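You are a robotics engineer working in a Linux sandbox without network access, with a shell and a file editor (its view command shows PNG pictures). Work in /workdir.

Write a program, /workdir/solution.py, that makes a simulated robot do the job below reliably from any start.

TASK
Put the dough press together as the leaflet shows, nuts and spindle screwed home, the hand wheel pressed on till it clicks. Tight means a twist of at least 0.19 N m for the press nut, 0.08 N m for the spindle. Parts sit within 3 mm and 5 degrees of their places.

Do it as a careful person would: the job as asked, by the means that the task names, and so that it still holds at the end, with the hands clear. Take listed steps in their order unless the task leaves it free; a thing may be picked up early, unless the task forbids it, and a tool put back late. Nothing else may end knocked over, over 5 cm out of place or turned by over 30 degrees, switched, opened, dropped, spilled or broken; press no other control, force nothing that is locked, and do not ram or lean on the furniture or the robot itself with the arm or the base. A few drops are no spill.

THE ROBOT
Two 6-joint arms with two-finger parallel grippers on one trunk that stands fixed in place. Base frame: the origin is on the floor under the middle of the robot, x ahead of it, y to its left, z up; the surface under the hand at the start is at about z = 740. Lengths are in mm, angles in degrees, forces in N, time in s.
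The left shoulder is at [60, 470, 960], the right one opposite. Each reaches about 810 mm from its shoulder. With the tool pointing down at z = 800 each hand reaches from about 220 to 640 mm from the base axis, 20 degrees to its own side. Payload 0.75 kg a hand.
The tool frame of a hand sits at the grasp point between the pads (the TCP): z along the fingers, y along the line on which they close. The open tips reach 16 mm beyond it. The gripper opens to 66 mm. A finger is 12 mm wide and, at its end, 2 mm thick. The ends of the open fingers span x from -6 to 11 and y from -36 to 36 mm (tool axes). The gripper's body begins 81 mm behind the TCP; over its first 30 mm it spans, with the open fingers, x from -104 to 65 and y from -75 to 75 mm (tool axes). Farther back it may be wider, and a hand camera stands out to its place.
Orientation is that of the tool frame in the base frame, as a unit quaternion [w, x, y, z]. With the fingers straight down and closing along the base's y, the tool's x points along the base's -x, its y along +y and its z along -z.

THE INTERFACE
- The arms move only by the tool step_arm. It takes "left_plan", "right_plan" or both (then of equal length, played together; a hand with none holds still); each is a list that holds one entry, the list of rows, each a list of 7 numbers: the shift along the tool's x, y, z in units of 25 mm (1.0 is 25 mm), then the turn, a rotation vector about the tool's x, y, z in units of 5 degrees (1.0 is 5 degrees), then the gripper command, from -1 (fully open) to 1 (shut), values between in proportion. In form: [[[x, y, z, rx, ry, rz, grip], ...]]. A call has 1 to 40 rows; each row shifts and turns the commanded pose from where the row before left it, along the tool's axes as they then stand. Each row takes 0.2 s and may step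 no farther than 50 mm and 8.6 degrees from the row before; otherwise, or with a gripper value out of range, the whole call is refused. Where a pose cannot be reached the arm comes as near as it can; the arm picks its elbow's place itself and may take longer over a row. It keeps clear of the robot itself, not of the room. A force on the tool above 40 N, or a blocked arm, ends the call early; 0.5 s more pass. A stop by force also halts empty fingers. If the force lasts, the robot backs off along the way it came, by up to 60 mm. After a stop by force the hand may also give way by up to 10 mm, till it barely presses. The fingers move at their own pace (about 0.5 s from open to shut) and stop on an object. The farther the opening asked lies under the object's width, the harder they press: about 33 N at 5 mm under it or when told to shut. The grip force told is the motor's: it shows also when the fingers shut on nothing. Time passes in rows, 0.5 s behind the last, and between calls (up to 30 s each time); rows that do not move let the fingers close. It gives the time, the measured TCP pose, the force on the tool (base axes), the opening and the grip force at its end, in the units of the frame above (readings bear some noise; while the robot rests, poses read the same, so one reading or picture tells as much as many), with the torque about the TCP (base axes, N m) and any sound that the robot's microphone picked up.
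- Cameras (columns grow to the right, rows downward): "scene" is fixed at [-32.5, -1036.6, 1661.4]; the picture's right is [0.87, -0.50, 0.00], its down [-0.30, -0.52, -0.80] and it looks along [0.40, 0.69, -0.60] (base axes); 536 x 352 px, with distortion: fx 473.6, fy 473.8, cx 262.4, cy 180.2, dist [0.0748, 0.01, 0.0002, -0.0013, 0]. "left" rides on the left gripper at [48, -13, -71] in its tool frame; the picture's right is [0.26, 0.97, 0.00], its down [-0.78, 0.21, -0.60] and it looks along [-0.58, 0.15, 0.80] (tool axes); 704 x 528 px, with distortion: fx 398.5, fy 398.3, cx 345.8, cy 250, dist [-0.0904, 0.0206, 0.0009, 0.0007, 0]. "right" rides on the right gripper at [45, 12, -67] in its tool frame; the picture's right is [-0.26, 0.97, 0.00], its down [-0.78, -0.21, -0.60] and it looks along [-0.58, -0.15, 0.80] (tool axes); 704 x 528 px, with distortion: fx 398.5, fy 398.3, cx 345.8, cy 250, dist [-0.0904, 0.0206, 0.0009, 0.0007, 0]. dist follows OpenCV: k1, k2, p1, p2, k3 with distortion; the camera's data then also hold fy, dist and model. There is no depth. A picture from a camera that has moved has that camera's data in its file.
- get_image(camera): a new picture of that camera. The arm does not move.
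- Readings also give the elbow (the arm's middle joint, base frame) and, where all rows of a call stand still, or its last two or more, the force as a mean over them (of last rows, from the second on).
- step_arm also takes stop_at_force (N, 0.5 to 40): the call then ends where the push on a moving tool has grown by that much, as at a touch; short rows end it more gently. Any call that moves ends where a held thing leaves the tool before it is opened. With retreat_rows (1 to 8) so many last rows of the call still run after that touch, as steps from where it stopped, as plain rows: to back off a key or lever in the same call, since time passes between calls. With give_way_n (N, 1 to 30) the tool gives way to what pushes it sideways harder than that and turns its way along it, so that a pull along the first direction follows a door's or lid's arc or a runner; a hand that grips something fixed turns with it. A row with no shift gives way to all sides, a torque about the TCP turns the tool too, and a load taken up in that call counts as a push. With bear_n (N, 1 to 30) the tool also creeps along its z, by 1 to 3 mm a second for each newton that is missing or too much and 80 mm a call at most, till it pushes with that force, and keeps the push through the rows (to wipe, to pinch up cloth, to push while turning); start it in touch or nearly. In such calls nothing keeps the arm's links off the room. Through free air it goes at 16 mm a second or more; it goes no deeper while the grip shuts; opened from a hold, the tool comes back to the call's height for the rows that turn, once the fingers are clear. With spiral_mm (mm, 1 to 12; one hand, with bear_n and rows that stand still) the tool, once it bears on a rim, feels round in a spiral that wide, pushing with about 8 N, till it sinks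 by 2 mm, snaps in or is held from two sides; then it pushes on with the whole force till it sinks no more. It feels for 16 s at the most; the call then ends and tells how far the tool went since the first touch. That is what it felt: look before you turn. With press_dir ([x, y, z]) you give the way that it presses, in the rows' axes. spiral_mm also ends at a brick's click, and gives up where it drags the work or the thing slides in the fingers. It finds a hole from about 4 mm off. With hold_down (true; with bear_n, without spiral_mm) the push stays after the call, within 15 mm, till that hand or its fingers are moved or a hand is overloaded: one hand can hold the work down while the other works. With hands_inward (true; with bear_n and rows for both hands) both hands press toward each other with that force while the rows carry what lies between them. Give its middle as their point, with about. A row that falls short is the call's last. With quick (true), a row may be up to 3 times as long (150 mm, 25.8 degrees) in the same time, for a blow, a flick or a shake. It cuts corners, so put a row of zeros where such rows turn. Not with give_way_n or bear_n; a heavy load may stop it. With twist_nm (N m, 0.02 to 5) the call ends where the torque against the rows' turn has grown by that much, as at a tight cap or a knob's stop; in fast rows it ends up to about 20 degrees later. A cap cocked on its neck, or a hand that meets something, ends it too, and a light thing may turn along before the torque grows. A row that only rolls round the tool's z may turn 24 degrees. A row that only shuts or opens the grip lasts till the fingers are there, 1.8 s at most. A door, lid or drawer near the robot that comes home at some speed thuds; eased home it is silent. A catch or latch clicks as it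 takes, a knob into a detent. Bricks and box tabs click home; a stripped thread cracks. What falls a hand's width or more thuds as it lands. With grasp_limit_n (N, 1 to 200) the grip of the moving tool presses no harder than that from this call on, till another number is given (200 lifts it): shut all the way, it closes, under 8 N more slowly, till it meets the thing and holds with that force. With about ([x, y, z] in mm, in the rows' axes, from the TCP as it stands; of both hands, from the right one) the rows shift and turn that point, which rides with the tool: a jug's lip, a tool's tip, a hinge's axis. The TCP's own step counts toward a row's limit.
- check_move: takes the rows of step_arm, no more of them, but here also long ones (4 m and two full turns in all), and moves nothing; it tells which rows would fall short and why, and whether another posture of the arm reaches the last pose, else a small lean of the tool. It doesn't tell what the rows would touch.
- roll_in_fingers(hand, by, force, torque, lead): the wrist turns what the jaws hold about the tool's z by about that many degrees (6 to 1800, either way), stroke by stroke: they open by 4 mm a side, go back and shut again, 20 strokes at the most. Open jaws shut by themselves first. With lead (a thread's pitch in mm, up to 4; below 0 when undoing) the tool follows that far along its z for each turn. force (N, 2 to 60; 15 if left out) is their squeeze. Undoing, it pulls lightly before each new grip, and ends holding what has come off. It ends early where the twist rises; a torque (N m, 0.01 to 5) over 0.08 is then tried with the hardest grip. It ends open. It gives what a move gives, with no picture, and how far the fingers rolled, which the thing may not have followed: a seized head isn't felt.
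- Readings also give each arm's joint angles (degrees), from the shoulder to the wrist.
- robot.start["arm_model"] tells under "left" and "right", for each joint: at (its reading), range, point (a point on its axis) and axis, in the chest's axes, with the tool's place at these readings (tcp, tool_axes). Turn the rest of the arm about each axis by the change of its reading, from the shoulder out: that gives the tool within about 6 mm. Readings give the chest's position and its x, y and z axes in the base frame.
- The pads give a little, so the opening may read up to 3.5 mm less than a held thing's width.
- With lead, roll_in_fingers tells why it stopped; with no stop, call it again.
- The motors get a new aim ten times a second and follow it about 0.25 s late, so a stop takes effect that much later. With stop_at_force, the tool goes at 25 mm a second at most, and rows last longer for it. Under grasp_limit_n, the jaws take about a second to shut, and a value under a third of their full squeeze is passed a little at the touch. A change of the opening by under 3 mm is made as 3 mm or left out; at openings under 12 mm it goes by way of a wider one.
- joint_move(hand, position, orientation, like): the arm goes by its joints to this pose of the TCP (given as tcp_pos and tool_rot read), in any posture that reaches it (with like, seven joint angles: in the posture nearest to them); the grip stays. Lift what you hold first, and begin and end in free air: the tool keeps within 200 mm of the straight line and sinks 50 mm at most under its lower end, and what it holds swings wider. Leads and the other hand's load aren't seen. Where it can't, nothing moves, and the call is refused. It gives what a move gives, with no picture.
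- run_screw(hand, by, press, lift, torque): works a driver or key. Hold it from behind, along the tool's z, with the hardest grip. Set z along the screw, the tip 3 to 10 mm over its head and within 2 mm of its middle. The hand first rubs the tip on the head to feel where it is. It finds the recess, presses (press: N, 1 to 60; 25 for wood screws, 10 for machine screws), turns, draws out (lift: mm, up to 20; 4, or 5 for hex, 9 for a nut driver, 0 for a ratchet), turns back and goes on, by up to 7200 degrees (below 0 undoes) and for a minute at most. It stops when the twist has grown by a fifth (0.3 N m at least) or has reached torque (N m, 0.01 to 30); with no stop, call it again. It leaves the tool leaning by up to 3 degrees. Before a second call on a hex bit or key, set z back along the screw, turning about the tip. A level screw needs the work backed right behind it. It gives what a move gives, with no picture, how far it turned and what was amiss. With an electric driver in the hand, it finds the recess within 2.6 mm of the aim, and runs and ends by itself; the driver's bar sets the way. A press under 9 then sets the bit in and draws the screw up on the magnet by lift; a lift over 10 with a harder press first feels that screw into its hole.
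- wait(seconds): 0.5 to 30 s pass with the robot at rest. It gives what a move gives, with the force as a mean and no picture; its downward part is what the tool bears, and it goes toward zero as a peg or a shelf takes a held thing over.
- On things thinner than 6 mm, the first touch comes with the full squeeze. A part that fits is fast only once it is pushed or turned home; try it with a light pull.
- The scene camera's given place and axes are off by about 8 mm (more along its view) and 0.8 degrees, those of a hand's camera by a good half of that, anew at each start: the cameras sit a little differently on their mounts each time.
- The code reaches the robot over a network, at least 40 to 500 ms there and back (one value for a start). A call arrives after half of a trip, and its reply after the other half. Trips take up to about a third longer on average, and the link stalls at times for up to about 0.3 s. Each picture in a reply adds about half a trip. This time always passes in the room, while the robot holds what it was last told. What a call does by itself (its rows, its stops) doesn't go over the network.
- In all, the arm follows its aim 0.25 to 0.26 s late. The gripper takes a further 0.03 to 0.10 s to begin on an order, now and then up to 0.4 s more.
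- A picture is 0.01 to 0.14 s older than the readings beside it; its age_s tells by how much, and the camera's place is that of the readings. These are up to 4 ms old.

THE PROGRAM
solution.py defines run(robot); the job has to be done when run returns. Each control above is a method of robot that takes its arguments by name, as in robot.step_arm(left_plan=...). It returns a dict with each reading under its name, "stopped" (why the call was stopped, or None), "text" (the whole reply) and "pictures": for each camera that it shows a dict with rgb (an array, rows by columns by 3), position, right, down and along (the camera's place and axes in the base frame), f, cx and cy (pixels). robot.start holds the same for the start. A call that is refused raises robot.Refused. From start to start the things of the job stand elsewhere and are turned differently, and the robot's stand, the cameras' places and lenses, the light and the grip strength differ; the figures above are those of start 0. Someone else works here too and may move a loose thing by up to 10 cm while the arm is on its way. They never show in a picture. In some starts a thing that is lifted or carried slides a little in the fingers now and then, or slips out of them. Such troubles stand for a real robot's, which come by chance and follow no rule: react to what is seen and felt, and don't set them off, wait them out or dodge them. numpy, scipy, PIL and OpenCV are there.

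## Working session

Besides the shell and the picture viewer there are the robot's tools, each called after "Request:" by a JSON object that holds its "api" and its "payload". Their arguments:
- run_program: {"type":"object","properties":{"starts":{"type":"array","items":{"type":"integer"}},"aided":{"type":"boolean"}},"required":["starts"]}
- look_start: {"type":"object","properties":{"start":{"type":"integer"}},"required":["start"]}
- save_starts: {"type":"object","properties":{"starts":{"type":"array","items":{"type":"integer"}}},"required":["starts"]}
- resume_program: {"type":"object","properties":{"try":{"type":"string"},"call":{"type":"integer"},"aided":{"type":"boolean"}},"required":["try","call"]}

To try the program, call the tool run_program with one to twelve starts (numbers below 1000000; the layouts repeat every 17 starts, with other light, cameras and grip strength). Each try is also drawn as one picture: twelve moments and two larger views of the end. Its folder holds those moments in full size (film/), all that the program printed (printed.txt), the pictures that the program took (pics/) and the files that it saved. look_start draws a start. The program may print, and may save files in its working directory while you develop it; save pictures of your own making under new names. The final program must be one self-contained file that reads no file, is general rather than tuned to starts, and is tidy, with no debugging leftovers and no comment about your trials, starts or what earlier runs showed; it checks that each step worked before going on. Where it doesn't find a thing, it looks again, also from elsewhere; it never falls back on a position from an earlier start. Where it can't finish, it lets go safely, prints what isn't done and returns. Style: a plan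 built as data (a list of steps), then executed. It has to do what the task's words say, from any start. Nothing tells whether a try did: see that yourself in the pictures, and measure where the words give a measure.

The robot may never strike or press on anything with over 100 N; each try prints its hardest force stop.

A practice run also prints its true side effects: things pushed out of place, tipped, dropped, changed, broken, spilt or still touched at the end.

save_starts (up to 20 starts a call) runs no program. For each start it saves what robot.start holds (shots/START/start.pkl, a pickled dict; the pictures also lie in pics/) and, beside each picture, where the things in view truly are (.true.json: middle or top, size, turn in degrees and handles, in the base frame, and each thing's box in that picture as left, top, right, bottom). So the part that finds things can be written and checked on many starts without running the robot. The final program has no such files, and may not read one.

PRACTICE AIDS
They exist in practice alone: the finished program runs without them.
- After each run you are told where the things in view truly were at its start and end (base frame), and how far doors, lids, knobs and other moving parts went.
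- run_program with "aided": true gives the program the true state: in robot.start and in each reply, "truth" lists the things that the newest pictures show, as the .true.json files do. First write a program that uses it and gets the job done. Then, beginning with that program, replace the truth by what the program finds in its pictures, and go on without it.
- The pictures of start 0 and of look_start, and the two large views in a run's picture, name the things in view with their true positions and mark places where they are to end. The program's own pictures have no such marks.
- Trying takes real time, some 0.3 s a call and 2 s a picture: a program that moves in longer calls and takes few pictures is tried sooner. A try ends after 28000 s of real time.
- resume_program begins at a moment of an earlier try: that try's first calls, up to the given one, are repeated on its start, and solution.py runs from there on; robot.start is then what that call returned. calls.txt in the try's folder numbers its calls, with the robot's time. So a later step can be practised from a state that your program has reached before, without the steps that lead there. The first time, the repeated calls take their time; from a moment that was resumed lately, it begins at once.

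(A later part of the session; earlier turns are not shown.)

```bash
cd /workdir; cat runs/009_start17/log.txt | cut -c1-200; cat dev/layouts.py; python dev/layouts.py
```

```text
    regain [ 0.04  0.39 -0.12 -0.16  0.13  0.01] 
    send 2 2.2 lag [-0.07  0.05  0.56  0.17 -0.34 -0.06] 
    send 13 5.6 lag [ 0.12  0.9  -0.22 -0.12  0.84  0.27] 
left [ 400.  370. 1050.] miss [-1.9  1.7 -2.7] q [ 16.39 -28.2  132.51   0.    25.69  -0.  ]
    send 3 6.9 lag [ 0.24  0.87  0.07 -0.59  0.45  0.71] 
    send 3 8.9 lag [ 0.11  0.83  0.12 -0.02  0.43  0.05] 
    send 3 10.8 lag [ 0.07  0.81  0.13  0.16  0.44 -0.24] 
    regain [ 0.06  0.28  0.23 -0.15 -0.05  0.15] 
    send 2 13.3 lag [-0.11  0.57 -0.38  0.12  0.21 -0.26] 
    send 11 16.3 lag [ 0.2   0.73  0.11 -0.49  0.35  0.25] 
right [ 400. -370. 1050.] miss [-1.9 -1.6 -1.8] q [ 16.39 -28.2  132.51   0.    25.69  -0.  ]
    send 3 17.6 lag [ 0.17  0.73  0.1  -0.41  0.47  0.17] 
    send 3 19.6 lag [-0.2   0.7   0.17  0.84  0.39 -0.95] 
    send 3 21.5 lag [ 0.04  0.72  0.16 -0.75  0.44  0.91] 
    send 11 24.9 lag [-0.15  0.17  1.07 -0.03 -0.3   0.15] 
left [ 370.5   369.67 1028.73] miss [-2.1   0.73 -3.43] q [ 17.91  -5.88 102.79  -0.    83.09   6.84]
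    send 7 27.4 lag [-0.16  0.32  0.8  -0.07  0.15 -0.07] 
left [ 375.52  239.76 1028.73] miss [-0.22  0.34  0.37] q [36.12  6.18 88.3  -0.   85.52  5.71]
    send 7 30.0 lag [-0.3   0.21  1.26  0.09 -0.7   0.18] 
left [ 262.52  156.7  1037.3 ] miss [-0.12 -1.4  -1.8 ] q [ 56.44  12.83  78.91   1.3  103.21   5.03]
    send 7 32.5 lag [ 0.05  1.66  0.05  0.12  0.29 -0.06] 
left [ 320.22  127.58 1030.46] miss [ 0.88 -0.68 -6.56] q [53.28  7.16 87.26 -1.14 75.65  6.58]
    send 9 35.5 lag [-0.1   0.6   0.61 -0.05  0.33  0.15] 
left [403.35 -18.18 975.45] miss [-0.55 -1.32  0.75] q [55.11 39.08 49.01 -0.72 73.93  2.34]
    send 13 39.3 lag [ 0.22  0.52  0.9  -0.34 -0.29  0.07] 
left [477.59  13.14 981.9 ] miss [-0.49  0.06 -0.8 ] q [ 46.99  47.95  31.47   1.83  82.67 -65.83]
    send 13 43.0 lag [ 0.06  2.   -0.1  -0.7   0.45  0.54] 
left [356.27  37.09 957.46] miss [ 0.93  0.31 -2.36] q [56.31 15.65 95.04 -3.   37.39  5.3 ]
    send 12 46.6 lag [-0.17  0.49  1.02  0.06 -0.18 -0.08] 
left [366.56 -72.27 988.42] miss [ 0.24  0.97 -0.62] q [61.76 39.46 47.85 -4.22 67.03 69.66]
    send 13 50.3 lag [ 0.14  2.13  0.18 -0.02 -0.04 -0.02] 
left [350. -30. 960.] miss [-0.  -0.3 -2.6] q [59.89 32.54 63.82  0.   63.64 -0.  ]
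    send 6 52.3 lag [ 0.06  0.51  0.1   0.04  0.11 -0.24] 
   settle [-0.4 -0.5  1.4]
    send 2 53.5 lag [-0.11  1.62  0.49  0.04  0.08 -0.25] 
   settle [-0.4 -0.6  1.5]
    send 2 54.6 lag [-0.21  2.27  0.64  0.09  0.21 -0.08] 
   settle [-0.1  0.7 -1.6]
    send 2 55.8 lag [-0.09  1.66  0.09 -0.    0.1   0.1 ] 
   settle [ 0.5  0.2 -0.2]
lag [ 0.17  2.26  0.96  0.1   0.25  0.2  -0.14  0.62 -0.04 -0.3  -0.25 -0.2 ] rot [ 0.25 -0.1  -0.08]
    send 2 56.9 lag [ 0.11  0.38  0.7  -0.   -0.17 -0.13] 
   settle [ 1.1 -1.2  1.8]
    send 2 58.1 lag [0.12 0.56 0.6  0.04 0.34 0.2 ] 
   settle [-0.4  1.  -2. ]
    send 2 59.2 lag [ 0.12  0.4   0.62 -0.08 -0.33  0.18] 
   settle [-0.6  0.7 -0.4]
    send 2 60.4 lag [ 0.15  1.57  0.27 -0.14  0.13  0.29] 
   settle [-0.  -0.   0.4]
lag [ 0.2   2.29  0.67  0.1   0.25  0.2  -0.14  0.66  0.17 -0.3  -0.25 -0.2 ] rot [ 0.12 -0.03 -0.22]
    send 2 61.6 lag [-0.11  0.33  1.15 -0.13 -0.38 -0.01] 
   settle [ 0.3 -1.5 -0.4]
    send 2 62.7 lag [-0.09  0.41  0.87 -0.2  -0.09  0.17] 
   settle [ 0.8  0.5 -0.7]
    send 2 63.9 lag [ 0.16  0.48  0.83 -0.21 -0.18  0.2 ] 
   settle [0.8 1.  0.3]
    send 2 65.0 lag [ 0.12  1.68  0.14 -0.18  0.22 -0.19] 
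   settle [-1.1 -1.2  0.3]
    send 2 66.2 lag [-0.14  1.08  0.85 -0.17 -0.01 -0.04] 
lag [ 0.1   2.21  1.05  0.1   0.25  0.2  -0.16  0.37  0.3  -0.3  -0.25 -0.2 ] rot [-0.02  0.18 -0.19]
    send 2 67.4 lag [-0.1   2.03  0.27 -0.15 -0.03  0.17] 
   settle [-0.2  1.2 -2.3]
    send 2 68.5 lag [-0.03  1.45  0.1  -0.13  0.1   0.14] 
   settle [ 0.1  0.5 -1.2]
    send 2 69.7 lag [ 0.02  0.69  0.5  -0.12 -0.32  0.13] 
   settle [ 0.3 -0.1  0.7]
lag [ 0.13  2.11  1.05  0.1   0.25  0.2  -0.07  0.36  0.04 -0.3  -0.25 -0.2 ] rot [-0.01 -0.24 -0.29]
    send 15 73.5 lag [ 0.26  1.07 -0.14 -0.13 -0.29 -0.01] 
left [ 330.  420. 1030.] miss [-0.5 -0.1  5.9] q [ 10.49 -15.6  112.35  -0.    83.25   0.  ]
    send 11 76.5 lag [-0.07  0.17  0.87  0.04 -0.29  0.08] 
right [ 370.64 -370.27 1028.63] miss [-1.24  0.67 -5.23] q [ 17.8   -5.89 102.82   0.    83.07   6.73]
    send 7 79.2 lag [-0.24  0.15  1.05 -0.01 -0.32 -0.1 ] 
right [ 375.85 -240.28 1028.63] miss [ 0.25 -1.52 -0.83] q [36.03  6.18 88.32  0.   85.5   5.62]
    send 7 81.8 lag [-0.09  0.2   1.03 -0.09 -0.34  0.11] 
right [ 262.99 -157.03 1037.2 ] miss [-1.19  1.03 -0.2 ] q [ 56.37  12.82  78.94   1.28 103.19   4.95]
    send 7 84.3 lag [0.19 1.33 0.33 0.15 0.2  0.06] 
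right [ 320.72 -128.08 1030.33] miss [ 0.18  0.18 -5.63] q [53.18  7.15 87.3  -1.13 75.61  6.48]
    send 6 86.7 lag [ 0.06  0.22  0.93 -0.02  0.13 -0.04] 
right [ 409.02 -170.83  983.26] miss [0.58 0.13 0.44] q [40.8  14.02 86.88 -0.48 69.11  2.73]
    send 12 90.3 lag [-0.11  0.27  1.06 -0.06 -0.18 -0.19] 
right [417.01 -96.27 992.5 ] miss [ 0.29 -1.73 -1.2 ] q [46.89 25.51 67.53 -1.54 77.07 68.9 ]
    send 12 93.9 lag [ 0.01  0.88  0.22  0.18  0.09 -0.18] 
right [ 322.02 -232.46  957.46] miss [ 1.18 -0.04  3.74] q [ 43.89 -14.58 132.08  -5.9   30.76   9.9 ]
    send 14 97.8 lag [ 0.21  0.02  1.38 -0.18 -0.54  0.31] 
right [ 469.47 -216.02  986.71] miss [-1.07  1.42  0.49] q [ 31.32  18.24  79.98   1.26  71.85 -67.17]
    send 12 101.3 lag [ 0.06  0.23  1.05  0.05 -0.33 -0.23] 
right [350. -30. 960.] miss [-1.3  1.6 -0.2] q [56.61 36.7  54.31  0.   89.   -0.  ]
    send 6 103.3 lag [ 0.2   0.33  0.56 -0.   -0.19  0.01] 
   settle [-0.6  0.6  2.8]
    send 2 104.4 lag [ 0.04  0.99  0.55 -0.05 -0.06  0.04] 
   settle [-0.3  0.9  3.1]
    send 2 105.6 lag [-0.04  1.25  0.64 -0.01  0.06  0.01] 
   settle [-0.5 -1.   0.4]
    send 2 106.7 lag [-0.02  1.46  0.27 -0.   -0.02  0.03] 
   settle [ 0.2 -0.3  2.2]
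    send 2 107.9 lag [ 0.09  1.65  0.51 -0.05 -0.1   0.07] 
lag [ 0.17  1.84  0.65  0.1   0.25  0.2  -0.01  0.57  0.18 -0.3  -0.25 -0.2 ] rot [0.15 0.21 0.15]
    send 2 109.0 lag [0.21 0.25 0.98 0.05 0.04 0.39] 
   settle [ 0.6  0.6 -0.7]
    send 2 110.2 lag [ 0.17  0.36  0.87 -0.01  0.09  0.35] 
   settle [-0.7 -0.3 -0.3]
    send 2 111.4 lag [ 0.09  0.96  0.22 -0.01  0.12  0.37] 
   settle [-0.7 -0.5 -0.3]
    send 2 112.5 lag [-0.02  1.66  0.6   0.05 -0.3  -0.04] 
   settle [-0.4  0.3  2.1]
    send 2 113.7 lag [-0.06  2.09  0.56 -0.05  0.04  0.04] 
lag [ 0.04  2.2   0.7   0.1   0.25  0.2  -0.16  0.6   0.36 -0.3  -0.25 -0.2 ] rot [ 0.15  0.21 -0.21]
    send 2 114.8 lag [ 0.13  2.02  0.25 -0.01  0.08  0.12] 
   settle [-0.  -1.3 -2.2]
    send 2 116.0 lag [ 0.19  1.11  0.47 -0.01 -0.27  0.08] 
   settle [-0.  -0.6 -0.9]
    send 2 117.2 lag [ 0.16  0.89  0.92 -0.01 -0.6   0.12] 
   settle [0.1 0.6 2.3]
    send 2 118.3 lag [ 0.13  1.93  1.1  -0.01 -0.24  0.15] 
   settle [0.3 0.4 0.3]
lag [ 0.12  2.2   0.82  0.1   0.25  0.2  -0.14  0.76  0.2  -0.3  -0.25 -0.2 ] rot [ 0.11 -0.2  -0.11]
    send 2 119.5 lag [-0.12  0.95  0.43 -0.01 -0.16 -0.43] 
   settle [-0.5 -0.4 -1.4]
    send 2 120.7 lag [-0.03  0.2   0.82 -0.02 -0.47  0.23] 
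   settle [ 0.7 -0.1 -0.6]
    send 2 121.9 lag [ 0.12  0.42  0.85 -0.01 -0.16  0.23] 
   settle [ 0.6 -0.4  0.4]
    send 2 123.1 lag [ 0.27  0.91  0.73 -0.01 -0.1   0.24] 
   settle [ 0.5 -0.6  0.3]
    send 2 124.3 lag [ 0.19  1.5   0.61 -0.06 -0.32  0.05] 
lag [ 0.13  2.32  0.73  0.1   0.25  0.2  -0.07  0.79 -0.01 -0.3  -0.25 -0.2 ] rot [ 0.16 -0.3   0.3 ]
    send 14 127.9 lag [ 0.07  0.89  0.18  0.09  0.1  -0.21] 
right [ 330. -420. 1030.] miss [-2.  -0.7  5.8] q [ 10.49 -15.6  112.35   0.    83.25   0.  ]
import json,pickle,numpy as np,cv2
names=None
for s in range(17):
    d={}
    for c in ['scene','left','right']:
        for t in json.load(open(f'shots/{s}/pics/000_{c}.true.json'))['things']:
            if 'size' in t: d[(t['name'],tuple(t['centre']))]=t
            else: d[(t['name'],tuple(t['centre']))]=t
    st=pickle.load(open(f'shots/{s}/start.pkl','rb'))
    print('---',s,'L',st['left_tcp_pos'],'R',st['right_tcp_pos'],'scene',st['pictures']['scene']['position'],st['pictures']['scene']['f'],st['pictures']['scene']['rgb'].shape, st['pictures']['left']['f'],st['pictures']['left']['rgb'].shape, st['chest position'])
    for k,t in d.items():
        print('   ',t['name'],t['centre'],t.get('size'),t.get('yaw'),t.get('tilt'),t.get('foot_top_z'))
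--- 0 L [342.4, 81.2, 963.7] R [360.3, -210.6, 1016.3] scene [  -32.5 -1036.6  1661.4] 473.6 (352, 536, 3) 398.5 (528, 704, 3) [0.1, 0.0, 959.9]
    press stand [506.0, -119.0, 823.0] [150.0, 160.0, 166.0] -80.0 0 [740.0, 906.0]
    ribbon die [588.0, 91.0, 752.0] [52.0, 52.0, 16.0] 26.0 0 [744.0, 760.0]
    noodle die [490.0, 117.0, 752.0] [52.0, 52.0, 16.0] 48.0 0 [744.0, 760.0]
    press barrel [580.0, 191.0, 773.0] [51.0, 51.0, 58.0] -80.0 0 [744.0, 802.0]
    piston [527.0, 284.0, 776.0] [43.0, 43.0, 64.0] 67.0 0 [744.0, 808.0]
    yoke [628.0, -446.0, 754.0] [126.0, 26.0, 20.0] 92.0 0 [744.0, 764.0]
    press nut [439.0, -369.0, 751.0] [26.0, 26.0, 15.0] 23.0 0 [744.0, 759.0]
    press nut [450.0, -246.0, 747.0] [26.0, 26.0, 15.0] -75.0 0 [740.0, 755.0]
    spindle [541.0, -306.0, 754.0] [22.0, 22.0, 54.0] 165.0 80 [739.0, 770.0]
    hand wheel [542.0, -478.0, 752.0] [51.0, 51.0, 16.0] -48.0 0 [744.0, 760.0]
    barrel tray [521.0, 186.0, 747.0] [250.0, 280.0, 14.0] -92.0 0 [740.0, 754.0]
    yoke tray [520.0, -402.0, 752.0] [250.0, 280.0, 24.0] -88.0 0 [740.0, 764.0]
    teal t-shirt [466.0, 445.0, 775.0] None None None None
--- 1 L [348.2, 49.2, 1008.8] R [397.9, -343.1, 1079.4] scene [ 105.8  228.8 2081.4] 473.6 (352, 536, 3) 398.5 (528, 704, 3) [-0.1, 0.0, 960.1]
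    press stand [557.0, -123.0, 823.0] [150.0, 160.0, 166.0] -170.0 0 [740.0, 906.0]
    ribbon die [484.0, 176.0, 752.0] [52.0, 52.0, 16.0] -179.0 0 [744.0, 760.0]
    noodle die [455.0, 79.0, 752.0] [52.0, 52.0, 16.0] 140.0 0 [744.0, 760.0]
    press barrel [576.0, 197.0, 773.0] [51.0, 51.0, 58.0] -31.0 0 [744.0, 802.0]
    piston [480.0, 242.0, 776.0] [43.0, 43.0, 64.0] 71.0 0 [744.0, 808.0]
    yoke [629.0, -451.0, 754.0] [126.0, 26.0, 20.0] 165.0 0 [744.0, 764.0]
    press nut [488.0, -371.0, 751.0] [26.0, 26.0, 15.0] 66.0 0 [744.0, 759.0]
    press nut [482.0, -244.0, 747.0] [26.0, 26.0, 15.0] 178.0 0 [740.0, 755.0]
    spindle [572.0, -387.0, 754.0] [22.0, 22.0, 54.0] -128.0 80 [739.0, 770.0]
    hand wheel [489.0, -462.0, 752.0] [51.0, 51.0, 16.0] -163.0 0 [744.0, 760.0]
    barrel tray [555.0, 157.0, 747.0] [250.0, 280.0, 14.0] -90.0 0 [740.0, 754.0]
    yoke tray [560.0, -385.0, 752.0] [250.0, 280.0, 24.0] -91.0 0 [740.0, 764.0]
--- 2 L [329.0, 128.8, 988.7] R [368.0, -196.2, 1010.8] scene [ 167.4 -305.4 2099.4] 473.6 (352, 536, 3) 398.5 (528, 704, 3) [0.1, -0.1, 959.9]
    press stand [490.0, -42.0, 823.0] [150.0, 160.0, 166.0] -115.0 0 [740.0, 906.0]
    ribbon die [441.0, 245.0, 752.0] [52.0, 52.0, 16.0] 154.0 0 [744.0, 760.0]
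    noodle die [447.0, 161.0, 752.0] [52.0, 52.0, 16.0] -69.0 0 [744.0, 760.0]
    press barrel [537.0, 315.0, 773.0] [51.0, 51.0, 58.0] 99.0 0 [744.0, 802.0]
    piston [448.0, 320.0, 776.0] [43.0, 43.0, 64.0] -99.0 0 [744.0, 808.0]
    yoke [644.0, -286.0, 754.0] [126.0, 26.0, 20.0] -101.0 0 [744.0, 764.0]
    press nut [431.0, -275.0, 751.0] [26.0, 26.0, 15.0] -120.0 0 [744.0, 759.0]
    press nut [441.0, -352.0, 751.0] [26.0, 26.0, 15.0] 1.0 0 [744.0, 759.0]
    spindle [479.0, -405.0, 754.0] [22.0, 22.0, 54.0] 114.0 80 [739.0, 770.0]
    hand wheel [541.0, -372.0, 752.0] [51.0, 51.0, 16.0] -150.0 0 [744.0, 760.0]
    barrel tray [546.0, 219.0, 747.0] [250.0, 280.0, 14.0] -92.0 0 [740.0, 754.0]
    yoke tray [539.0, -320.0, 752.0] [250.0, 280.0, 24.0] -87.0 0 [740.0, 764.0]
--- 3 L [333.1, 115.3, 1032.7] R [379.7, -172.0, 994.8] scene [ 321.   218.8 1716.6] 387.4 (352, 536, 3) 398.5 (528, 704, 3) [0.0, -0.3, 959.9]
    press stand [591.0, -8.0, 823.0] [150.0, 160.0, 166.0] -129.0 0 [740.0, 906.0]
    ribbon die [463.0, 281.0, 752.0] [52.0, 52.0, 16.0] -132.0 0 [744.0, 760.0]
    noodle die [473.0, 200.0, 752.0] [52.0, 52.0, 16.0] -178.0 0 [744.0, 760.0]
    press barrel [542.0, 173.0, 773.0] [51.0, 51.0, 58.0] -1.0 0 [744.0, 802.0]
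    piston [670.0, 205.0, 776.0] [43.0, 43.0, 64.0] -177.0 0 [744.0, 808.0]
    yoke [629.0, -268.0, 754.0] [126.0, 26.0, 20.0] -124.0 0 [744.0, 764.0]
    press nut [467.0, -291.0, 751.0] [26.0, 26.0, 15.0] 180.0 0 [744.0, 759.0]
    press nut [303.0, -198.0, 747.0] [26.0, 26.0, 15.0] -73.0 0 [740.0, 755.0]
    spindle [530.0, -247.0, 754.0] [22.0, 22.0, 54.0] 126.0 80 [739.0, 770.0]
    hand wheel [503.0, -368.0, 752.0] [51.0, 51.0, 16.0] -135.0 0 [744.0, 760.0]
    yoke tray [560.0, -290.0, 752.0] [250.0, 280.0, 24.0] -90.0 0 [740.0, 764.0]
    barrel tray [560.0, 260.0, 747.0] [250.0, 280.0, 14.0] -88.0 0 [740.0, 754.0]
--- 4 L [385.4, 158.3, 964.5] R [267.8, -107.3, 1073.8] scene [ 203.7  168.6 1798. ] 424.6 (352, 536, 3) 398.5 (528, 704, 3) [-0.0, -0.0, 960.1]
    press stand [511.0, -8.0, 823.0] [150.0, 160.0, 166.0] -15.0 0 [740.0, 906.0]
    ribbon die [499.0, 382.0, 752.0] [52.0, 52.0, 16.0] 41.0 0 [744.0, 760.0]
    noodle die [505.0, 223.0, 752.0] [52.0, 52.0, 16.0] -23.0 0 [744.0, 760.0]
    press barrel [581.0, 363.0, 773.0] [51.0, 51.0, 58.0] -107.0 0 [744.0, 802.0]
    piston [653.0, 230.0, 776.0] [43.0, 43.0, 64.0] 73.0 0 [744.0, 808.0]
    yoke [668.0, -264.0, 754.0] [126.0, 26.0, 20.0] -104.0 0 [744.0, 764.0]
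    press nut [370.0, -221.0, 747.0] [26.0, 26.0, 15.0] -29.0 0 [740.0, 755.0]
    press nut [480.0, -209.0, 751.0] [26.0, 26.0, 15.0] 21.0 0 [744.0, 759.0]
    spindle [592.0, -266.0, 754.0] [22.0, 22.0, 54.0] -35.0 80 [739.0, 770.0]
    hand wheel [493.0, -356.0, 752.0] [51.0, 51.0, 16.0] 98.0 0 [744.0, 760.0]
    barrel tray [553.0, 287.0, 747.0] [250.0, 280.0, 14.0] -90.0 0 [740.0, 754.0]
--- 5 L [327.7, 130.1, 987.8] R [400.1, -238.8, 1014.2] scene [ 181.2  268.6 1788.9] 436.0 (352, 536, 3) 398.5 (528, 704, 3) [-0.0, 0.1, 959.8]
    press stand [521.0, -73.0, 823.0] [150.0, 160.0, 166.0] 84.0 0 [740.0, 906.0]
    ribbon die [396.0, 276.0, 752.0] [52.0, 52.0, 16.0] -12.0 0 [744.0, 760.0]
    noodle die [457.0, 144.0, 752.0] [52.0, 52.0, 16.0] 31.0 0 [744.0, 760.0]
    press barrel [536.0, 306.0, 773.0] [51.0, 51.0, 58.0] 70.0 0 [744.0, 802.0]
    piston [585.0, 207.0, 776.0] [43.0, 43.0, 64.0] 109.0 0 [744.0, 808.0]
    yoke [602.0, -358.0, 754.0] [126.0, 26.0, 20.0] 74.0 0 [744.0, 764.0]
    press nut [311.0, -209.0, 747.0] [26.0, 26.0, 15.0] 116.0 0 [740.0, 755.0]
    press nut [417.0, -366.0, 751.0] [26.0, 26.0, 15.0] 0.0 0 [744.0, 759.0]
    spindle [458.0, -237.0, 754.0] [22.0, 22.0, 54.0] -149.0 81 [736.0, 772.0]
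    hand wheel [513.0, -360.0, 752.0] [51.0, 51.0, 16.0] 62.0 0 [744.0, 760.0]
    yoke tray [510.0, -340.0, 752.0] [250.0, 280.0, 24.0] -90.0 0 [740.0, 764.0]
    barrel tray [494.0, 222.0, 747.0] [250.0, 280.0, 14.0] -86.0 0 [740.0, 754.0]
    press leaflet [769.0, -52.0, 873.0] [420.0, 193.0, 265.0] -90.0 0 [740.0, 1005.0]
    teal t-shirt [466.0, 495.0, 775.0] None None None None
--- 6 L [314.9, 160.6, 1062.3] R [323.7, -141.7, 1030.4] scene [ 250.7  323.1 1755.8] 428.4 (352, 536, 3) 398.5 (528, 704, 3) [0.1, -0.2, 960.1]
    press stand [528.0, -21.0, 823.0] [150.0, 160.0, 166.0] -107.0 0 [740.0, 906.0]
    ribbon die [413.0, 307.0, 752.0] [52.0, 52.0, 16.0] 153.0 0 [744.0, 760.0]
    noodle die [458.0, 222.0, 752.0] [52.0, 52.0, 16.0] -39.0 0 [744.0, 760.0]
    press barrel [553.0, 363.0, 773.0] [51.0, 51.0, 58.0] 14.0 0 [744.0, 802.0]
    piston [574.0, 189.0, 776.0] [43.0, 43.0, 64.0] 14.0 0 [744.0, 808.0]
    yoke [580.0, -290.0, 754.0] [126.0, 26.0, 20.0] -90.0 0 [744.0, 764.0]
    press nut [323.0, -135.0, 747.0] [26.0, 26.0, 15.0] 44.0 0 [740.0, 755.0]
    press nut [440.0, -187.0, 751.0] [26.0, 26.0, 15.0] -96.0 0 [744.0, 759.0]
    spindle [471.0, -256.0, 754.0] [22.0, 22.0, 54.0] -146.0 80 [739.0, 770.0]
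    hand wheel [491.0, -348.0, 752.0] [51.0, 51.0, 16.0] -3.0 0 [744.0, 760.0]
    yoke tray [510.0, -290.0, 752.0] [250.0, 280.0, 24.0] -90.0 0 [740.0, 764.0]
    barrel tray [512.0, 268.0, 747.0] [250.0, 280.0, 14.0] -93.0 0 [740.0, 754.0]
--- 7 L [313.2, 164.1, 1065.5] R [389.3, -147.8, 963.7] scene [ 154.7 -221.8 1807.8] 414.1 (352, 536, 3) 398.5 (528, 704, 3) [0.1, 0.1, 960.0]
    press stand [406.0, 27.0, 823.0] [150.0, 160.0, 166.0] -73.0 0 [740.0, 906.0]
    ribbon die [461.0, 357.0, 752.0] [52.0, 52.0, 16.0] 140.0 0 [744.0, 760.0]
    noodle die [402.0, 201.0, 752.0] [52.0, 52.0, 16.0] 95.0 0 [744.0, 760.0]
    press barrel [582.0, 354.0, 773.0] [51.0, 51.0, 58.0] -121.0 0 [744.0, 802.0]
    piston [532.0, 220.0, 776.0] [43.0, 43.0, 64.0] 108.0 0 [744.0, 808.0]
    yoke [572.0, -345.0, 754.0] [126.0, 26.0, 20.0] -125.0 0 [744.0, 764.0]
    press nut [323.0, -125.0, 747.0] [26.0, 26.0, 15.0] -73.0 0 [740.0, 755.0]
    press nut [334.0, -187.0, 747.0] [26.0, 26.0, 15.0] 32.0 0 [740.0, 755.0]
    spindle [394.0, -385.0, 754.0] [22.0, 22.0, 54.0] 1.0 81 [736.0, 773.0]
    hand wheel [481.0, -194.0, 752.0] [51.0, 51.0, 16.0] -171.0 0 [744.0, 760.0]
    yoke tray [510.0, -290.0, 752.0] [250.0, 280.0, 24.0] -90.0 0 [740.0, 764.0]
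    barrel tray [510.0, 270.0, 747.0] [250.0, 280.0, 14.0] -90.0 0 [740.0, 754.0]
    press leaflet [777.0, -25.0, 873.0] [420.0, 193.0, 265.0] -91.0 0 [740.0, 1005.0]
--- 8 L [345.6, 303.4, 1039.4] R [347.3, -57.2, 989.0] scene [ 313.5 -172.7 1769.9] 400.4 (352, 536, 3) 398.5 (528, 704, 3) [-0.0, -0.0, 960.0]
    press stand [596.0, 138.0, 823.0] [150.0, 160.0, 166.0] 93.0 0 [740.0, 906.0]
    ribbon die [476.0, 405.0, 752.0] [52.0, 52.0, 16.0] 1.0 0 [744.0, 760.0]
    noodle die [532.0, 312.0, 752.0] [52.0, 52.0, 16.0] 163.0 0 [744.0, 760.0]
    press barrel [575.0, 454.0, 773.0] [51.0, 51.0, 58.0] 80.0 0 [744.0, 802.0]
    piston [662.0, 348.0, 776.0] [43.0, 43.0, 64.0] 76.0 0 [744.0, 808.0]
    yoke [685.0, -168.0, 754.0] [126.0, 26.0, 20.0] 103.0 0 [744.0, 764.0]
    press nut [438.0, -38.0, 747.0] [26.0, 26.0, 15.0] 140.0 0 [740.0, 755.0]
    press nut [347.0, -101.0, 747.0] [26.0, 26.0, 15.0] -148.0 0 [740.0, 755.0]
    spindle [545.0, -121.0, 754.0] [22.0, 22.0, 54.0] 72.0 80 [739.0, 770.0]
    hand wheel [584.0, -262.0, 752.0] [51.0, 51.0, 16.0] -61.0 0 [744.0, 760.0]
    yoke tray [575.0, -202.0, 752.0] [250.0, 280.0, 24.0] -89.0 0 [740.0, 764.0]
    barrel tray [559.0, 384.0, 747.0] [250.0, 280.0, 14.0] -90.0 0 [740.0, 754.0]
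--- 9 L [323.7, 141.5, 1015.7] R [269.3, -102.8, 1081.4] scene [ 298.7  261.  1796.9] 368.0 (352, 536, 3) 398.5 (528, 704, 3) [-0.0, 0.1, 960.1]
    press stand [533.0, 4.0, 823.0] [150.0, 160.0, 166.0] -85.0 0 [740.0, 906.0]
    ribbon die [478.0, 379.0, 752.0] [52.0, 52.0, 16.0] -170.0 0 [744.0, 760.0]
    noodle die [441.0, 252.0, 752.0] [52.0, 52.0, 16.0] 141.0 0 [744.0, 760.0]
    press barrel [567.0, 298.0, 773.0] [51.0, 51.0, 58.0] 101.0 0 [744.0, 802.0]
    piston [549.0, 369.0, 776.0] [43.0, 43.0, 64.0] 6.0 0 [744.0, 808.0]
    yoke [634.0, -344.0, 754.0] [126.0, 26.0, 20.0] 32.0 0 [744.0, 764.0]
    press nut [445.0, -187.0, 751.0] [26.0, 26.0, 15.0] -8.0 0 [744.0, 759.0]
    press nut [438.0, -272.0, 751.0] [26.0, 26.0, 15.0] 165.0 0 [744.0, 759.0]
    spindle [640.0, -243.0, 754.0] [22.0, 22.0, 54.0] 55.0 80 [739.0, 770.0]
    hand wheel [493.0, -386.0, 752.0] [51.0, 51.0, 16.0] -168.0 0 [744.0, 760.0]
    barrel tray [548.0, 280.0, 747.0] [250.0, 280.0, 14.0] -95.0 0 [740.0, 754.0]
--- 10 L [342.3, 84.2, 1028.2] R [316.3, -157.3, 1069.8] scene [ -47.4 -354.2 2080.1] 473.6 (352, 536, 3) 398.5 (528, 704, 3) [-0.0, 0.0, 960.1]
    press stand [487.0, -20.0, 823.0] [150.0, 160.0, 166.0] -92.0 0 [740.0, 906.0]
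    ribbon die [438.0, 271.0, 752.0] [52.0, 52.0, 16.0] -96.0 0 [744.0, 760.0]
    noodle die [421.0, 194.0, 752.0] [52.0, 52.0, 16.0] 50.0 0 [744.0, 760.0]
    press barrel [573.0, 214.0, 773.0] [51.0, 51.0, 58.0] 98.0 0 [744.0, 802.0]
    piston [536.0, 117.0, 776.0] [43.0, 43.0, 64.0] 76.0 0 [744.0, 808.0]
    yoke [586.0, -349.0, 754.0] [126.0, 26.0, 20.0] -88.0 0 [744.0, 764.0]
    press nut [338.0, -177.0, 747.0] [26.0, 26.0, 15.0] 24.0 0 [740.0, 755.0]
    press nut [269.0, -202.0, 747.0] [26.0, 26.0, 15.0] -9.0 0 [740.0, 755.0]
    spindle [644.0, -404.0, 754.0] [22.0, 22.0, 54.0] -80.0 80 [739.0, 770.0]
    hand wheel [476.0, -448.0, 752.0] [51.0, 51.0, 16.0] -122.0 0 [744.0, 760.0]
    barrel tray [502.0, 213.0, 747.0] [250.0, 280.0, 14.0] -96.0 0 [740.0, 754.0]
    yoke tray [516.0, -351.0, 752.0] [250.0, 280.0, 24.0] -88.0 0 [740.0, 764.0]
--- 11 L [372.4, 188.4, 1024.9] R [280.1, -66.4, 1057.1] scene [ 248.6 -530.9 1564.9] 345.1 (352, 536, 3) 398.5 (528, 704, 3) [0.0, -0.0, 960.0]
    press stand [500.0, 56.0, 823.0] [150.0, 160.0, 166.0] -75.0 0 [740.0, 906.0]
    ribbon die [436.0, 357.0, 752.0] [52.0, 52.0, 16.0] 49.0 0 [744.0, 760.0]
    noodle die [427.0, 252.0, 752.0] [52.0, 52.0, 16.0] 146.0 0 [744.0, 760.0]
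    press barrel [536.0, 393.0, 773.0] [51.0, 51.0, 58.0] -79.0 0 [744.0, 802.0]
    piston [584.0, 326.0, 776.0] [43.0, 43.0, 64.0] -40.0 0 [744.0, 808.0]
    yoke [567.0, -257.0, 754.0] [126.0, 26.0, 20.0] -89.0 0 [744.0, 764.0]
    press nut [394.0, -93.0, 747.0] [26.0, 26.0, 15.0] 125.0 0 [740.0, 755.0]
    press nut [374.0, -233.0, 751.0] [26.0, 26.0, 15.0] 125.0 0 [744.0, 759.0]
    spindle [497.0, -265.0, 754.0] [22.0, 22.0, 54.0] 180.0 80 [739.0, 770.0]
    hand wheel [437.0, -312.0, 752.0] [51.0, 51.0, 16.0] 42.0 0 [744.0, 760.0]
    barrel tray [496.0, 334.0, 747.0] [250.0, 280.0, 14.0] -79.0 0 [740.0, 754.0]
    yoke tray [497.0, -257.0, 752.0] [250.0, 280.0, 24.0] -89.0 0 [740.0, 764.0]
--- 12 L [350.9, 226.8, 1063.7] R [332.0, -119.7, 997.8] scene [ 257.1  345.6 1778.5] 446.3 (352, 536, 3) 398.5 (528, 704, 3) [-0.2, 0.0, 960.0]
    press stand [609.0, 112.0, 823.0] [150.0, 160.0, 166.0] -96.0 0 [740.0, 906.0]
    ribbon die [449.0, 393.0, 752.0] [52.0, 52.0, 16.0] 172.0 0 [744.0, 760.0]
    noodle die [585.0, 300.0, 752.0] [52.0, 52.0, 16.0] 177.0 0 [744.0, 760.0]
    press barrel [554.0, 448.0, 773.0] [51.0, 51.0, 58.0] 167.0 0 [744.0, 802.0]
    piston [673.0, 284.0, 776.0] [43.0, 43.0, 64.0] -169.0 0 [744.0, 808.0]
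    yoke [632.0, -254.0, 754.0] [126.0, 26.0, 20.0] -81.0 0 [744.0, 764.0]
    press nut [441.0, -41.0, 747.0] [26.0, 26.0, 15.0] 54.0 0 [740.0, 755.0]
    press nut [325.0, -39.0, 747.0] [26.0, 26.0, 15.0] -30.0 0 [740.0, 755.0]
    spindle [425.0, -281.0, 754.0] [22.0, 22.0, 54.0] -76.0 80 [739.0, 770.0]
    hand wheel [551.0, -195.0, 752.0] [51.0, 51.0, 16.0] -101.0 0 [744.0, 760.0]
    yoke tray [544.0, -215.0, 752.0] [250.0, 280.0, 24.0] -87.0 0 [740.0, 764.0]
    barrel tray [561.0, 375.0, 747.0] [250.0, 280.0, 14.0] -87.0 0 [740.0, 754.0]
--- 13 L [331.1, 122.8, 1008.9] R [365.5, -201.7, 1030.6] scene [ -213.  -1002.8  2063.7] 473.6 (352, 536, 3) 398.5 (528, 704, 3) [-0.1, 0.0, 959.9]
    press stand [411.0, -28.0, 823.0] [150.0, 160.0, 166.0] -68.0 0 [740.0, 906.0]
    ribbon die [450.0, 304.0, 752.0] [52.0, 52.0, 16.0] 111.0 0 [744.0, 760.0]
    noodle die [488.0, 188.0, 752.0] [52.0, 52.0, 16.0] -1.0 0 [744.0, 760.0]
    press barrel [596.0, 271.0, 773.0] [51.0, 51.0, 58.0] -29.0 0 [744.0, 802.0]
    piston [396.0, 203.0, 776.0] [43.0, 43.0, 64.0] 40.0 0 [744.0, 808.0]
    yoke [605.0, -167.0, 755.0] [126.0, 26.0, 20.0] -92.0 0 [745.0, 765.0]
    press nut [412.0, -229.0, 751.0] [26.0, 26.0, 15.0] -53.0 0 [744.0, 759.0]
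    press nut [271.0, -241.0, 747.0] [26.0, 26.0, 15.0] -91.0 0 [740.0, 755.0]
    spindle [524.0, -380.0, 754.0] [22.0, 22.0, 54.0] 145.0 80 [739.0, 770.0]
    hand wheel [505.0, -303.0, 752.0] [51.0, 51.0, 16.0] 113.0 0 [744.0, 760.0]
    barrel tray [509.0, 231.0, 747.0] [250.0, 280.0, 14.0] -89.0 0 [740.0, 754.0]
    yoke tray [516.0, -280.0, 752.0] [250.0, 280.0, 24.0] -92.0 0 [740.0, 764.0]
--- 14 L [332.4, 118.4, 1028.8] R [324.1, -140.5, 1019.2] scene [ 225.9 -348.9 1732.4] 406.6 (352, 536, 3) 398.5 (528, 704, 3) [-0.1, 0.1, 959.9]
    press stand [438.0, 4.0, 823.0] [150.0, 160.0, 166.0] 109.0 0 [740.0, 906.0]
    ribbon die [531.0, 311.0, 752.0] [52.0, 52.0, 16.0] 63.0 0 [744.0, 760.0]
    noodle die [406.0, 183.0, 752.0] [52.0, 52.0, 16.0] -43.0 0 [744.0, 760.0]
    press barrel [495.0, 174.0, 773.0] [51.0, 51.0, 58.0] 153.0 0 [744.0, 802.0]
    piston [389.0, 279.0, 776.0] [43.0, 43.0, 64.0] -76.0 0 [744.0, 808.0]
    yoke [587.0, -276.0, 754.0] [126.0, 26.0, 20.0] 95.0 0 [744.0, 764.0]
    press nut [310.0, -201.0, 747.0] [26.0, 26.0, 15.0] -153.0 0 [740.0, 755.0]
    press nut [434.0, -134.0, 747.0] [26.0, 26.0, 15.0] 112.0 0 [740.0, 755.0]
    spindle [416.0, -371.0, 754.0] [22.0, 22.0, 54.0] 93.0 80 [739.0, 770.0]
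    hand wheel [499.0, -370.0, 752.0] [51.0, 51.0, 16.0] 7.0 0 [744.0, 760.0]
    barrel tray [499.0, 272.0, 747.0] [250.0, 280.0, 14.0] -77.0 0 [740.0, 754.0]
    yoke tray [510.0, -290.0, 752.0] [250.0, 280.0, 24.0] -90.0 0 [740.0, 764.0]
--- 15 L [423.3, 332.9, 1065.7] R [346.4, -61.1, 988.7] scene [ 281.1  -46.5 1808.2] 381.8 (352, 536, 3) 398.5 (528, 704, 3) [0.0, 0.1, 960.0]
    press stand [472.0, 122.0, 823.0] [150.0, 160.0, 166.0] 32.0 0 [740.0, 906.0]
    ribbon die [489.0, 410.0, 752.0] [52.0, 52.0, 16.0] 138.0 0 [744.0, 760.0]
    noodle die [539.0, 324.0, 752.0] [52.0, 52.0, 16.0] -22.0 0 [744.0, 760.0]
    press barrel [585.0, 490.0, 773.0] [51.0, 51.0, 58.0] -108.0 0 [744.0, 802.0]
    piston [453.0, 316.0, 776.0] [43.0, 43.0, 64.0] 137.0 0 [744.0, 808.0]
    yoke [633.0, -210.0, 754.0] [126.0, 26.0, 20.0] -91.0 0 [744.0, 764.0]
    press nut [440.0, -111.0, 751.0] [26.0, 26.0, 15.0] -47.0 0 [744.0, 759.0]
    press nut [459.0, -30.0, 747.0] [26.0, 26.0, 15.0] 110.0 0 [740.0, 755.0]
    spindle [646.0, -102.0, 754.0] [22.0, 22.0, 54.0] -171.0 80 [739.0, 770.0]
    hand wheel [566.0, -282.0, 752.0] [51.0, 51.0, 16.0] 174.0 0 [744.0, 760.0]
    barrel tray [552.0, 396.0, 747.0] [250.0, 280.0, 14.0] -85.0 0 [740.0, 754.0]
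    yoke tray [563.0, -209.0, 752.0] [250.0, 280.0, 24.0] -91.0 0 [740.0, 764.0]
    teal t-shirt [516.0, 645.0, 775.0] None None None None
--- 16 L [262.8, 120.4, 1091.6] R [317.1, -155.9, 1042.1] scene [ 266.1 -311.  1797.2] 364.3 (352, 536, 3) 398.5 (528, 704, 3) [0.1, -0.0, 960.1]
    press stand [566.0, -25.0, 823.0] [150.0, 160.0, 166.0] -91.0 0 [740.0, 906.0]
    ribbon die [485.0, 324.0, 752.0] [52.0, 52.0, 16.0] -150.0 0 [744.0, 760.0]
    noodle die [480.0, 214.0, 752.0] [52.0, 52.0, 16.0] -84.0 0 [744.0, 760.0]
    press barrel [622.0, 314.0, 773.0] [51.0, 51.0, 58.0] -118.0 0 [744.0, 802.0]
    piston [622.0, 222.0, 776.0] [43.0, 43.0, 64.0] -14.0 0 [744.0, 808.0]
    yoke [636.0, -361.0, 754.0] [126.0, 26.0, 20.0] -122.0 0 [744.0, 764.0]
    press nut [396.0, -228.0, 747.0] [26.0, 26.0, 15.0] -75.0 0 [740.0, 755.0]
    press nut [459.0, -133.0, 747.0] [26.0, 26.0, 15.0] 15.0 0 [740.0, 755.0]
    spindle [586.0, -206.0, 754.0] [22.0, 22.0, 54.0] 1.0 80 [739.0, 770.0]
    hand wheel [458.0, -392.0, 752.0] [51.0, 51.0, 16.0] -136.0 0 [744.0, 760.0]
    yoke tray [551.0, -314.0, 752.0] [250.0, 280.0, 24.0] -91.0 0 [740.0, 764.0]
```

```bash
cd /workdir; ls runs/009_start17 runs/009_start17/pics; cat dev/sheet.py dev/crop.py; cat dev/f1.py dev/c4.py; cat shots/0/pics/000_scene.true.json | head -c 3000
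```

```text
runs/009_start17:
calls.txt
film
film.png
log.pkl
log.txt
pics
printed.txt
solution.py

runs/009_start17/pics:
000_left.json
000_left.png
000_right.json
000_right.png
000_scene.json
000_scene.png
006_left.json
006_left.png
008_left.json
008_left.png
011_left.json
011_left.png
017_right.json
017_right.png
019_right.json
019_right.png
022_right.json
022_right.png
024_left.json
024_left.png
027_left.json
027_left.png
029_left.json
029_left.png
032_left.json
032_left.png
034_left.json
034_left.png
037_left.json
037_left.png
039_left.json
039_left.png
042_left.json
042_left.png
067_right.json
067_right.png
069_right.json
069_right.png
072_right.json
072_right.png
074_right.json
074_right.png
076_right.json
076_right.png
079_right.json
079_right.png
082_right.json
082_right.png
084_right.json
084_right.png
import sys,cv2,numpy as np,glob,os
# usage: sheet.py out cols scale rot files...
out,cols,sc,rot=sys.argv[1],int(sys.argv[2]),float(sys.argv[3]),int(sys.argv[4])
ims=[]
for f in sys.argv[5:]:
    im=cv2.imread(f)
    if rot: im=im[::-1,::-1]
    im=cv2.resize(im,(int(704*sc),int(528*sc)),interpolation=cv2.INTER_AREA if sc<1 else cv2.INTER_CUBIC).copy()
    cv2.putText(im,os.path.basename(f)[:-4],(5,20),0,0.6,(0,255,255),2); ims.append(im)
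while len(ims)%cols: ims.append(np.zeros_like(ims[0]))
cv2.imwrite(out,np.vstack([np.hstack(ims[i:i+cols]) for i in range(0,len(ims),cols)]),[cv2.IMWRITE_JPEG_QUALITY,92])
import sys,cv2,numpy as np
# crop.py out cols size  file:cx:cy:half ...   (coords in original picture, shown upright (rotated 180) unless NOROT)
import os
out,cols,size=sys.argv[1],int(sys.argv[2]),int(sys.argv[3])
ims=[]
for a in sys.argv[4:]:
    f,cx,cy,hf=a.split(':');cx,cy,hf=int(cx),int(cy),int(hf)
    im=cv2.imread(f); s=size/(2*hf)
    M=np.array([[s,0,-(cx-hf)*s],[0,s,-(cy-hf)*s]],float)
    c=cv2.warpAffine(im,M,(size,size),flags=cv2.INTER_CUBIC)
    g=float(os.environ.get('G',1)); c=(255*(c/255.)**g).astype(np.uint8)
    if os.environ.get('GRID'):
        st=int(os.environ['GRID'])
        for u in range((cx-hf)//st*st+st,cx+hf,st):
            x=int((u-cx+hf)*s); cv2.line(c,(x,0),(x,8),(0,255,255),1); cv2.putText(c,str(u),(x-12,20),0,0.4,(0,255,255),1)
        for u in range((cy-hf)//st*st+st,cy+hf,st):
            x=int((u-cy+hf)*s); cv2.line(c,(0,x),(8,x),(0,255,255),1); cv2.putText(c,str(u),(10,x+4),0,0.4,(0,255,255),1)
    else: c=c[::-1,::-1].copy()
    ims.append(c)
while len(ims)%cols: ims.append(np.zeros_like(ims[0]))
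cv2.imwrite(out,np.vstack([np.hstack(ims[i:i+cols]) for i in range(0,len(ims),cols)]),[cv2.IMWRITE_JPEG_QUALITY,92])
from dims import *
from c2 import feats
np.set_printoptions(precision=2)
for s in [7,10,13,14]:
    st,log=pickle.load(open(f'/workdir/runs/007_start{s}/log.pkl','rb'))
    cmd={h:frame(q2R(st[h+'_tool_rot']),st[h+'_tcp_pos']) for h in SH}; D={h:[] for h in SH}; bad={h:0 for h in SH}
    if s==7: print(st['pictures']['left']['position'],st['pictures']['left']['right'],st['left_tool_rot'])
    for name,k,r in log:
        if name!='step_arm': continue
        for h in SH:
            if h+'_plan' not in k: continue
            path=[cmd[h]]
            for row in k[h+'_plan'][0]:
                if any(row[:6]): path.append(path[-1]@nudge(np.r_[np.array(row[:3])*25,np.array(row[3:6])*5]))
            cmd[h]=path[-1]
            if 'reach' in r['text'] or r['stopped']: bad[h]=1
            if bad[h] or len(path)<2: continue
            qa,qb=[ik(h,T[:3,3],T[:3,:3]) for T in path[-2:]]; qm=ik(h,np.array(r[h+'_tcp_pos']),q2R(r[h+'_tool_rot']))
            if qa is None or qb is None or qm is None or qb[4]<15: continue
            D[h].append((qb-qa,qm-qb,feats(h,qb),qb))
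    del log
    for h in SH:
        if len(D[h])<15: continue
        d,e,f,q=[np.array(x) for x in zip(*D[h])]; print(s,h,len(d))
        for j in range(6):
            ok=abs(d[:,j])>0.8; sg=np.sign(d[ok,j]); g=f[ok,j]
            if ok.sum()<6: continue
            A=np.c_[np.ones(ok.sum()),-sg,g,-sg*abs(g)] if j in(1,2,3,4) else np.c_[np.ones(ok.sum()),-sg]
            x=least_squares(lambda x:A@x-e[ok,j],np.zeros(A.shape[1]),loss='soft_l1',f_scale=0.05).x
            print('   ',j,ok.sum(),x,'res',np.median(abs(A@x-e[ok,j])).round(3),np.percentile(abs(A@x-e[ok,j]),90).round(2),'g',g.min().round(2),g.max().round(2))
from dims import *
np.set_printoptions(precision=2)
sets=pickle.load(open('fing.pkl','rb'))
names=['xa','za','xb','zb','y0','t','xc','yc','xd','yd','k','xe','ye']
f0=np.array([9,13,-1,13,0,1.5,20,12,-8,0,0.5,20,0])
def lines(f,g):
    xa,za,xb,zb,y0,t,xc,yc,xd,yd,k,xe,ye=f; L=[]
    for s in (-1,1):
        y=k*g
        L+=[((xa,s*(y+y0+t),za),(xc,s*(y+yc),-15)),((xa,s*(y+y0),za),(xb,s*(y+y0),zb)),((xb,s*(y+y0),zb),(xd,s*(y+yd),-30))]
    return np.array(L)
def contour(v):
    g=cv2.GaussianBlur(v.rgb,(0,0),0.8).astype(np.float32).mean(2)
    m=(g<75).astype(np.uint8); m=cv2.morphologyEx(m,cv2.MORPH_OPEN,np.ones((3,3)))
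    n,l,st,_=cv2.connectedComponentsWithStats(m); m=np.isin(l,[i for i in range(1,n) if st[i,4]>15000]).astype(np.uint8)
    cs,_=cv2.findContours(m,cv2.RETR_EXTERNAL,cv2.CHAIN_APPROX_NONE); c=np.vstack(cs)[:,0].astype(float)
    return c[(c[:,0]>1)&(c[:,0]<702)&(c[:,1]<526)]
from scipy.spatial import cKDTree
data=[(i,View(p),g) for i,S in enumerate(sets) for p,g in S[3] if g>25]
trees=[cKDTree(contour(v)) for _,v,_ in data]
ts=np.linspace(0.08,0.92,12)
def proj(x,i,v,g):
    X=nudge(x[13+6*i:19+6*i])@sets[i][2]; L=lines(x[:13],g); P=L[:,None,0]+ts[None,:,None]*(L[:,None,1]-L[:,None,0])
    uv=v.project(apply(inv(X),P)); t=np.gradient(uv,axis=1); t/=np.linalg.norm(t,axis=2,keepdims=True)
    return uv.reshape(-1,2),np.stack([t[...,1],-t[...,0]],-1).reshape(-1,2)
x=np.r_[f0,np.zeros(6*len(sets))]
for it,reach in enumerate([30,20,10,10,6,4,3,3,2,2]):
    obs=[]
    for (i,v,g),tr in zip(data,trees):
        uv,n=proj(x,i,v,g); ok=v.inside(uv)
        if it<5: d,j=tr.query(uv); q=tr.data[j]
        else: off,st=find_edges(v,uv,n,reach,0.05); q=uv+off[:,None]*n; ok&=st>0
        obs.append((q,n,ok))
    def res(x):
        r=[(((proj(x,i,v,g)[0]-q)*n).sum(1))[ok] for (i,v,g),(q,n,ok) in zip(data,obs)]
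        return np.concatenate(r+[(x[:13]-f0)/10,(x[13:].reshape(-1,6)/[.3,.3,.3,.1,.1,1]).ravel()*2])
    r=least_squares(res,x,loss='cauchy',f_scale=reach*0.15,max_nfev=10); x=r.x
print(dict(zip(names,x[:13].round(2)))); print(x[13:].reshape(-1,6)); print('med',np.median(abs(r.fun)),np.percentile(abs(r.fun),90))
for i,S in enumerate(sets): X=nudge(x[13+6*i:19+6*i])@S[2]; print(S[:2],X[:3,3],gap(S[5],X))
ims=[]
for i,v,g in data[0:3]+data[12:15]:
    im=(255*(v.rgb[:,:,::-1]/255.)**.5).astype(np.uint8).copy()
    for p in proj(x,i,v,g)[0]: cv2.circle(im,tuple(p.round().astype(int).tolist()),2,(0,0,255),-1)
    ims.append(im[100:,:])
cv2.imwrite('v.jpg',cv2.resize(np.vstack([np.hstack(ims[:3]),np.hstack(ims[3:])]),None,fx=.75,fy=.75))
{"time_s": 0.0, "things": [{"name": "press stand", "centre": [506.0, -119.0, 823.0], "size": [150.0, 160.0, 166.0], "yaw": -80.0, "tilt": 0, "foot_top_z": [740.0, 906.0], "box": [225, 161, 298, 244]}, {"name": "ribbon die", "centre": [588.0, 91.0, 752.0], "size": [52.0, 52.0, 16.0], "yaw": 26.0, "tilt": 0, "foot_top_z": [744.0, 760.0], "box": [244, 167, 256, 179]}, {"name": "noodle die", "centre": [490.0, 117.0, 752.0], "size": [52.0, 52.0, 16.0], "yaw": 48.0, "tilt": 0, "foot_top_z": [744.0, 760.0], "box": [213, 171, 229, 183]}, {"name": "press barrel", "centre": [580.0, 191.0, 773.0], "size": [51.0, 51.0, 58.0], "yaw": -80.0, "tilt": 0, "foot_top_z": [744.0, 802.0]}, {"name": "piston", "centre": [527.0, 284.0, 776.0], "size": [43.0, 43.0, 64.0], "yaw": 67.0, "tilt": 0, "foot_top_z": [744.0, 808.0], "box": [204, 135, 215, 155]}, {"name": "yoke", "centre": [628.0, -446.0, 754.0], "size": [126.0, 26.0, 20.0], "yaw": 92.0, "tilt": 0, "foot_top_z": [744.0, 764.0], "box": [347, 255, 389, 295]}, {"name": "press nut", "centre": [439.0, -369.0, 751.0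], "size": [26.0, 26.0, 15.0], "yaw": 23.0, "tilt": 0, "foot_top_z": [744.0, 759.0], "box": [284, 276, 293, 287]}, {"name": "press nut", "centre": [450.0, -246.0, 747.0], "size": [26.0, 26.0, 15.0], "yaw": -75.0, "tilt": 0, "foot_top_z": [740.0, 755.0], "box": [262, 246, 272, 255]}, {"name": "spindle", "centre": [541.0, -306.0, 754.0], "size": [22.0, 22.0, 54.0], "yaw": 165.0, "tilt": 80, "foot_top_z": [739.0, 770.0], "box": [297, 246, 317, 255]}, {"name": "hand wheel", "centre": [542.0, -478.0, 752.0], "size": [51.0, 51.0, 16.0], "yaw": -48.0, "tilt": 0, "foot_top_z": [744.0, 760.0], "box": [337, 286, 359, 307]}, {"name": "barrel tray", "centre": [521.0, 186.0, 747.0], "size": [250.0, 280.0, 14.0], "yaw": -92.0, "tilt": 0, "foot_top_z": [740.0, 754.0], "box": [177, 140, 273, 197]}, {"name": "yoke tray", "centre": [520.0, -402.0, 752.0], "size": [250.0, 280.0, 24.0], "yaw": -88.0, "tilt": 0, "foot_top_z": [740.0, 764.0], "box": [251, 231, 398, 341]}, {"name": "teal t-shirt", "centre": [466.0, 445.0, 775.0], "corners": [[379.0, 504.0, 755.0], [455.0, 351.0, 744.0], [555.0, 391.0, 741.0], [469.0, 554.0, 743.0]], "top_z": 861.0, "own_corners": [[532.0, 441.0, 741.0], [474.0, 440.0, 741.0], [432.0, 539.0, 741.0], [521.0, 367.0, 746.0]], "lies_open": 0.19, "neck": [379.0, 446.0, 748.0], "box": [148, 110, 205, 146]}]}
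```

```bash
cd /workdir; python dev/sheet.py dev/v.jpg 4 0.68 1 $(ls runs/009_start17/pics/*_left.png | tail -n 11) runs/009_start17/pics/000_scene.png; python dev/sheet.py dev/v2.jpg 4 0.68 1 $(ls runs/009_start17/pics/*_right.png | tail -n 11)
```

```text
(no output)
```

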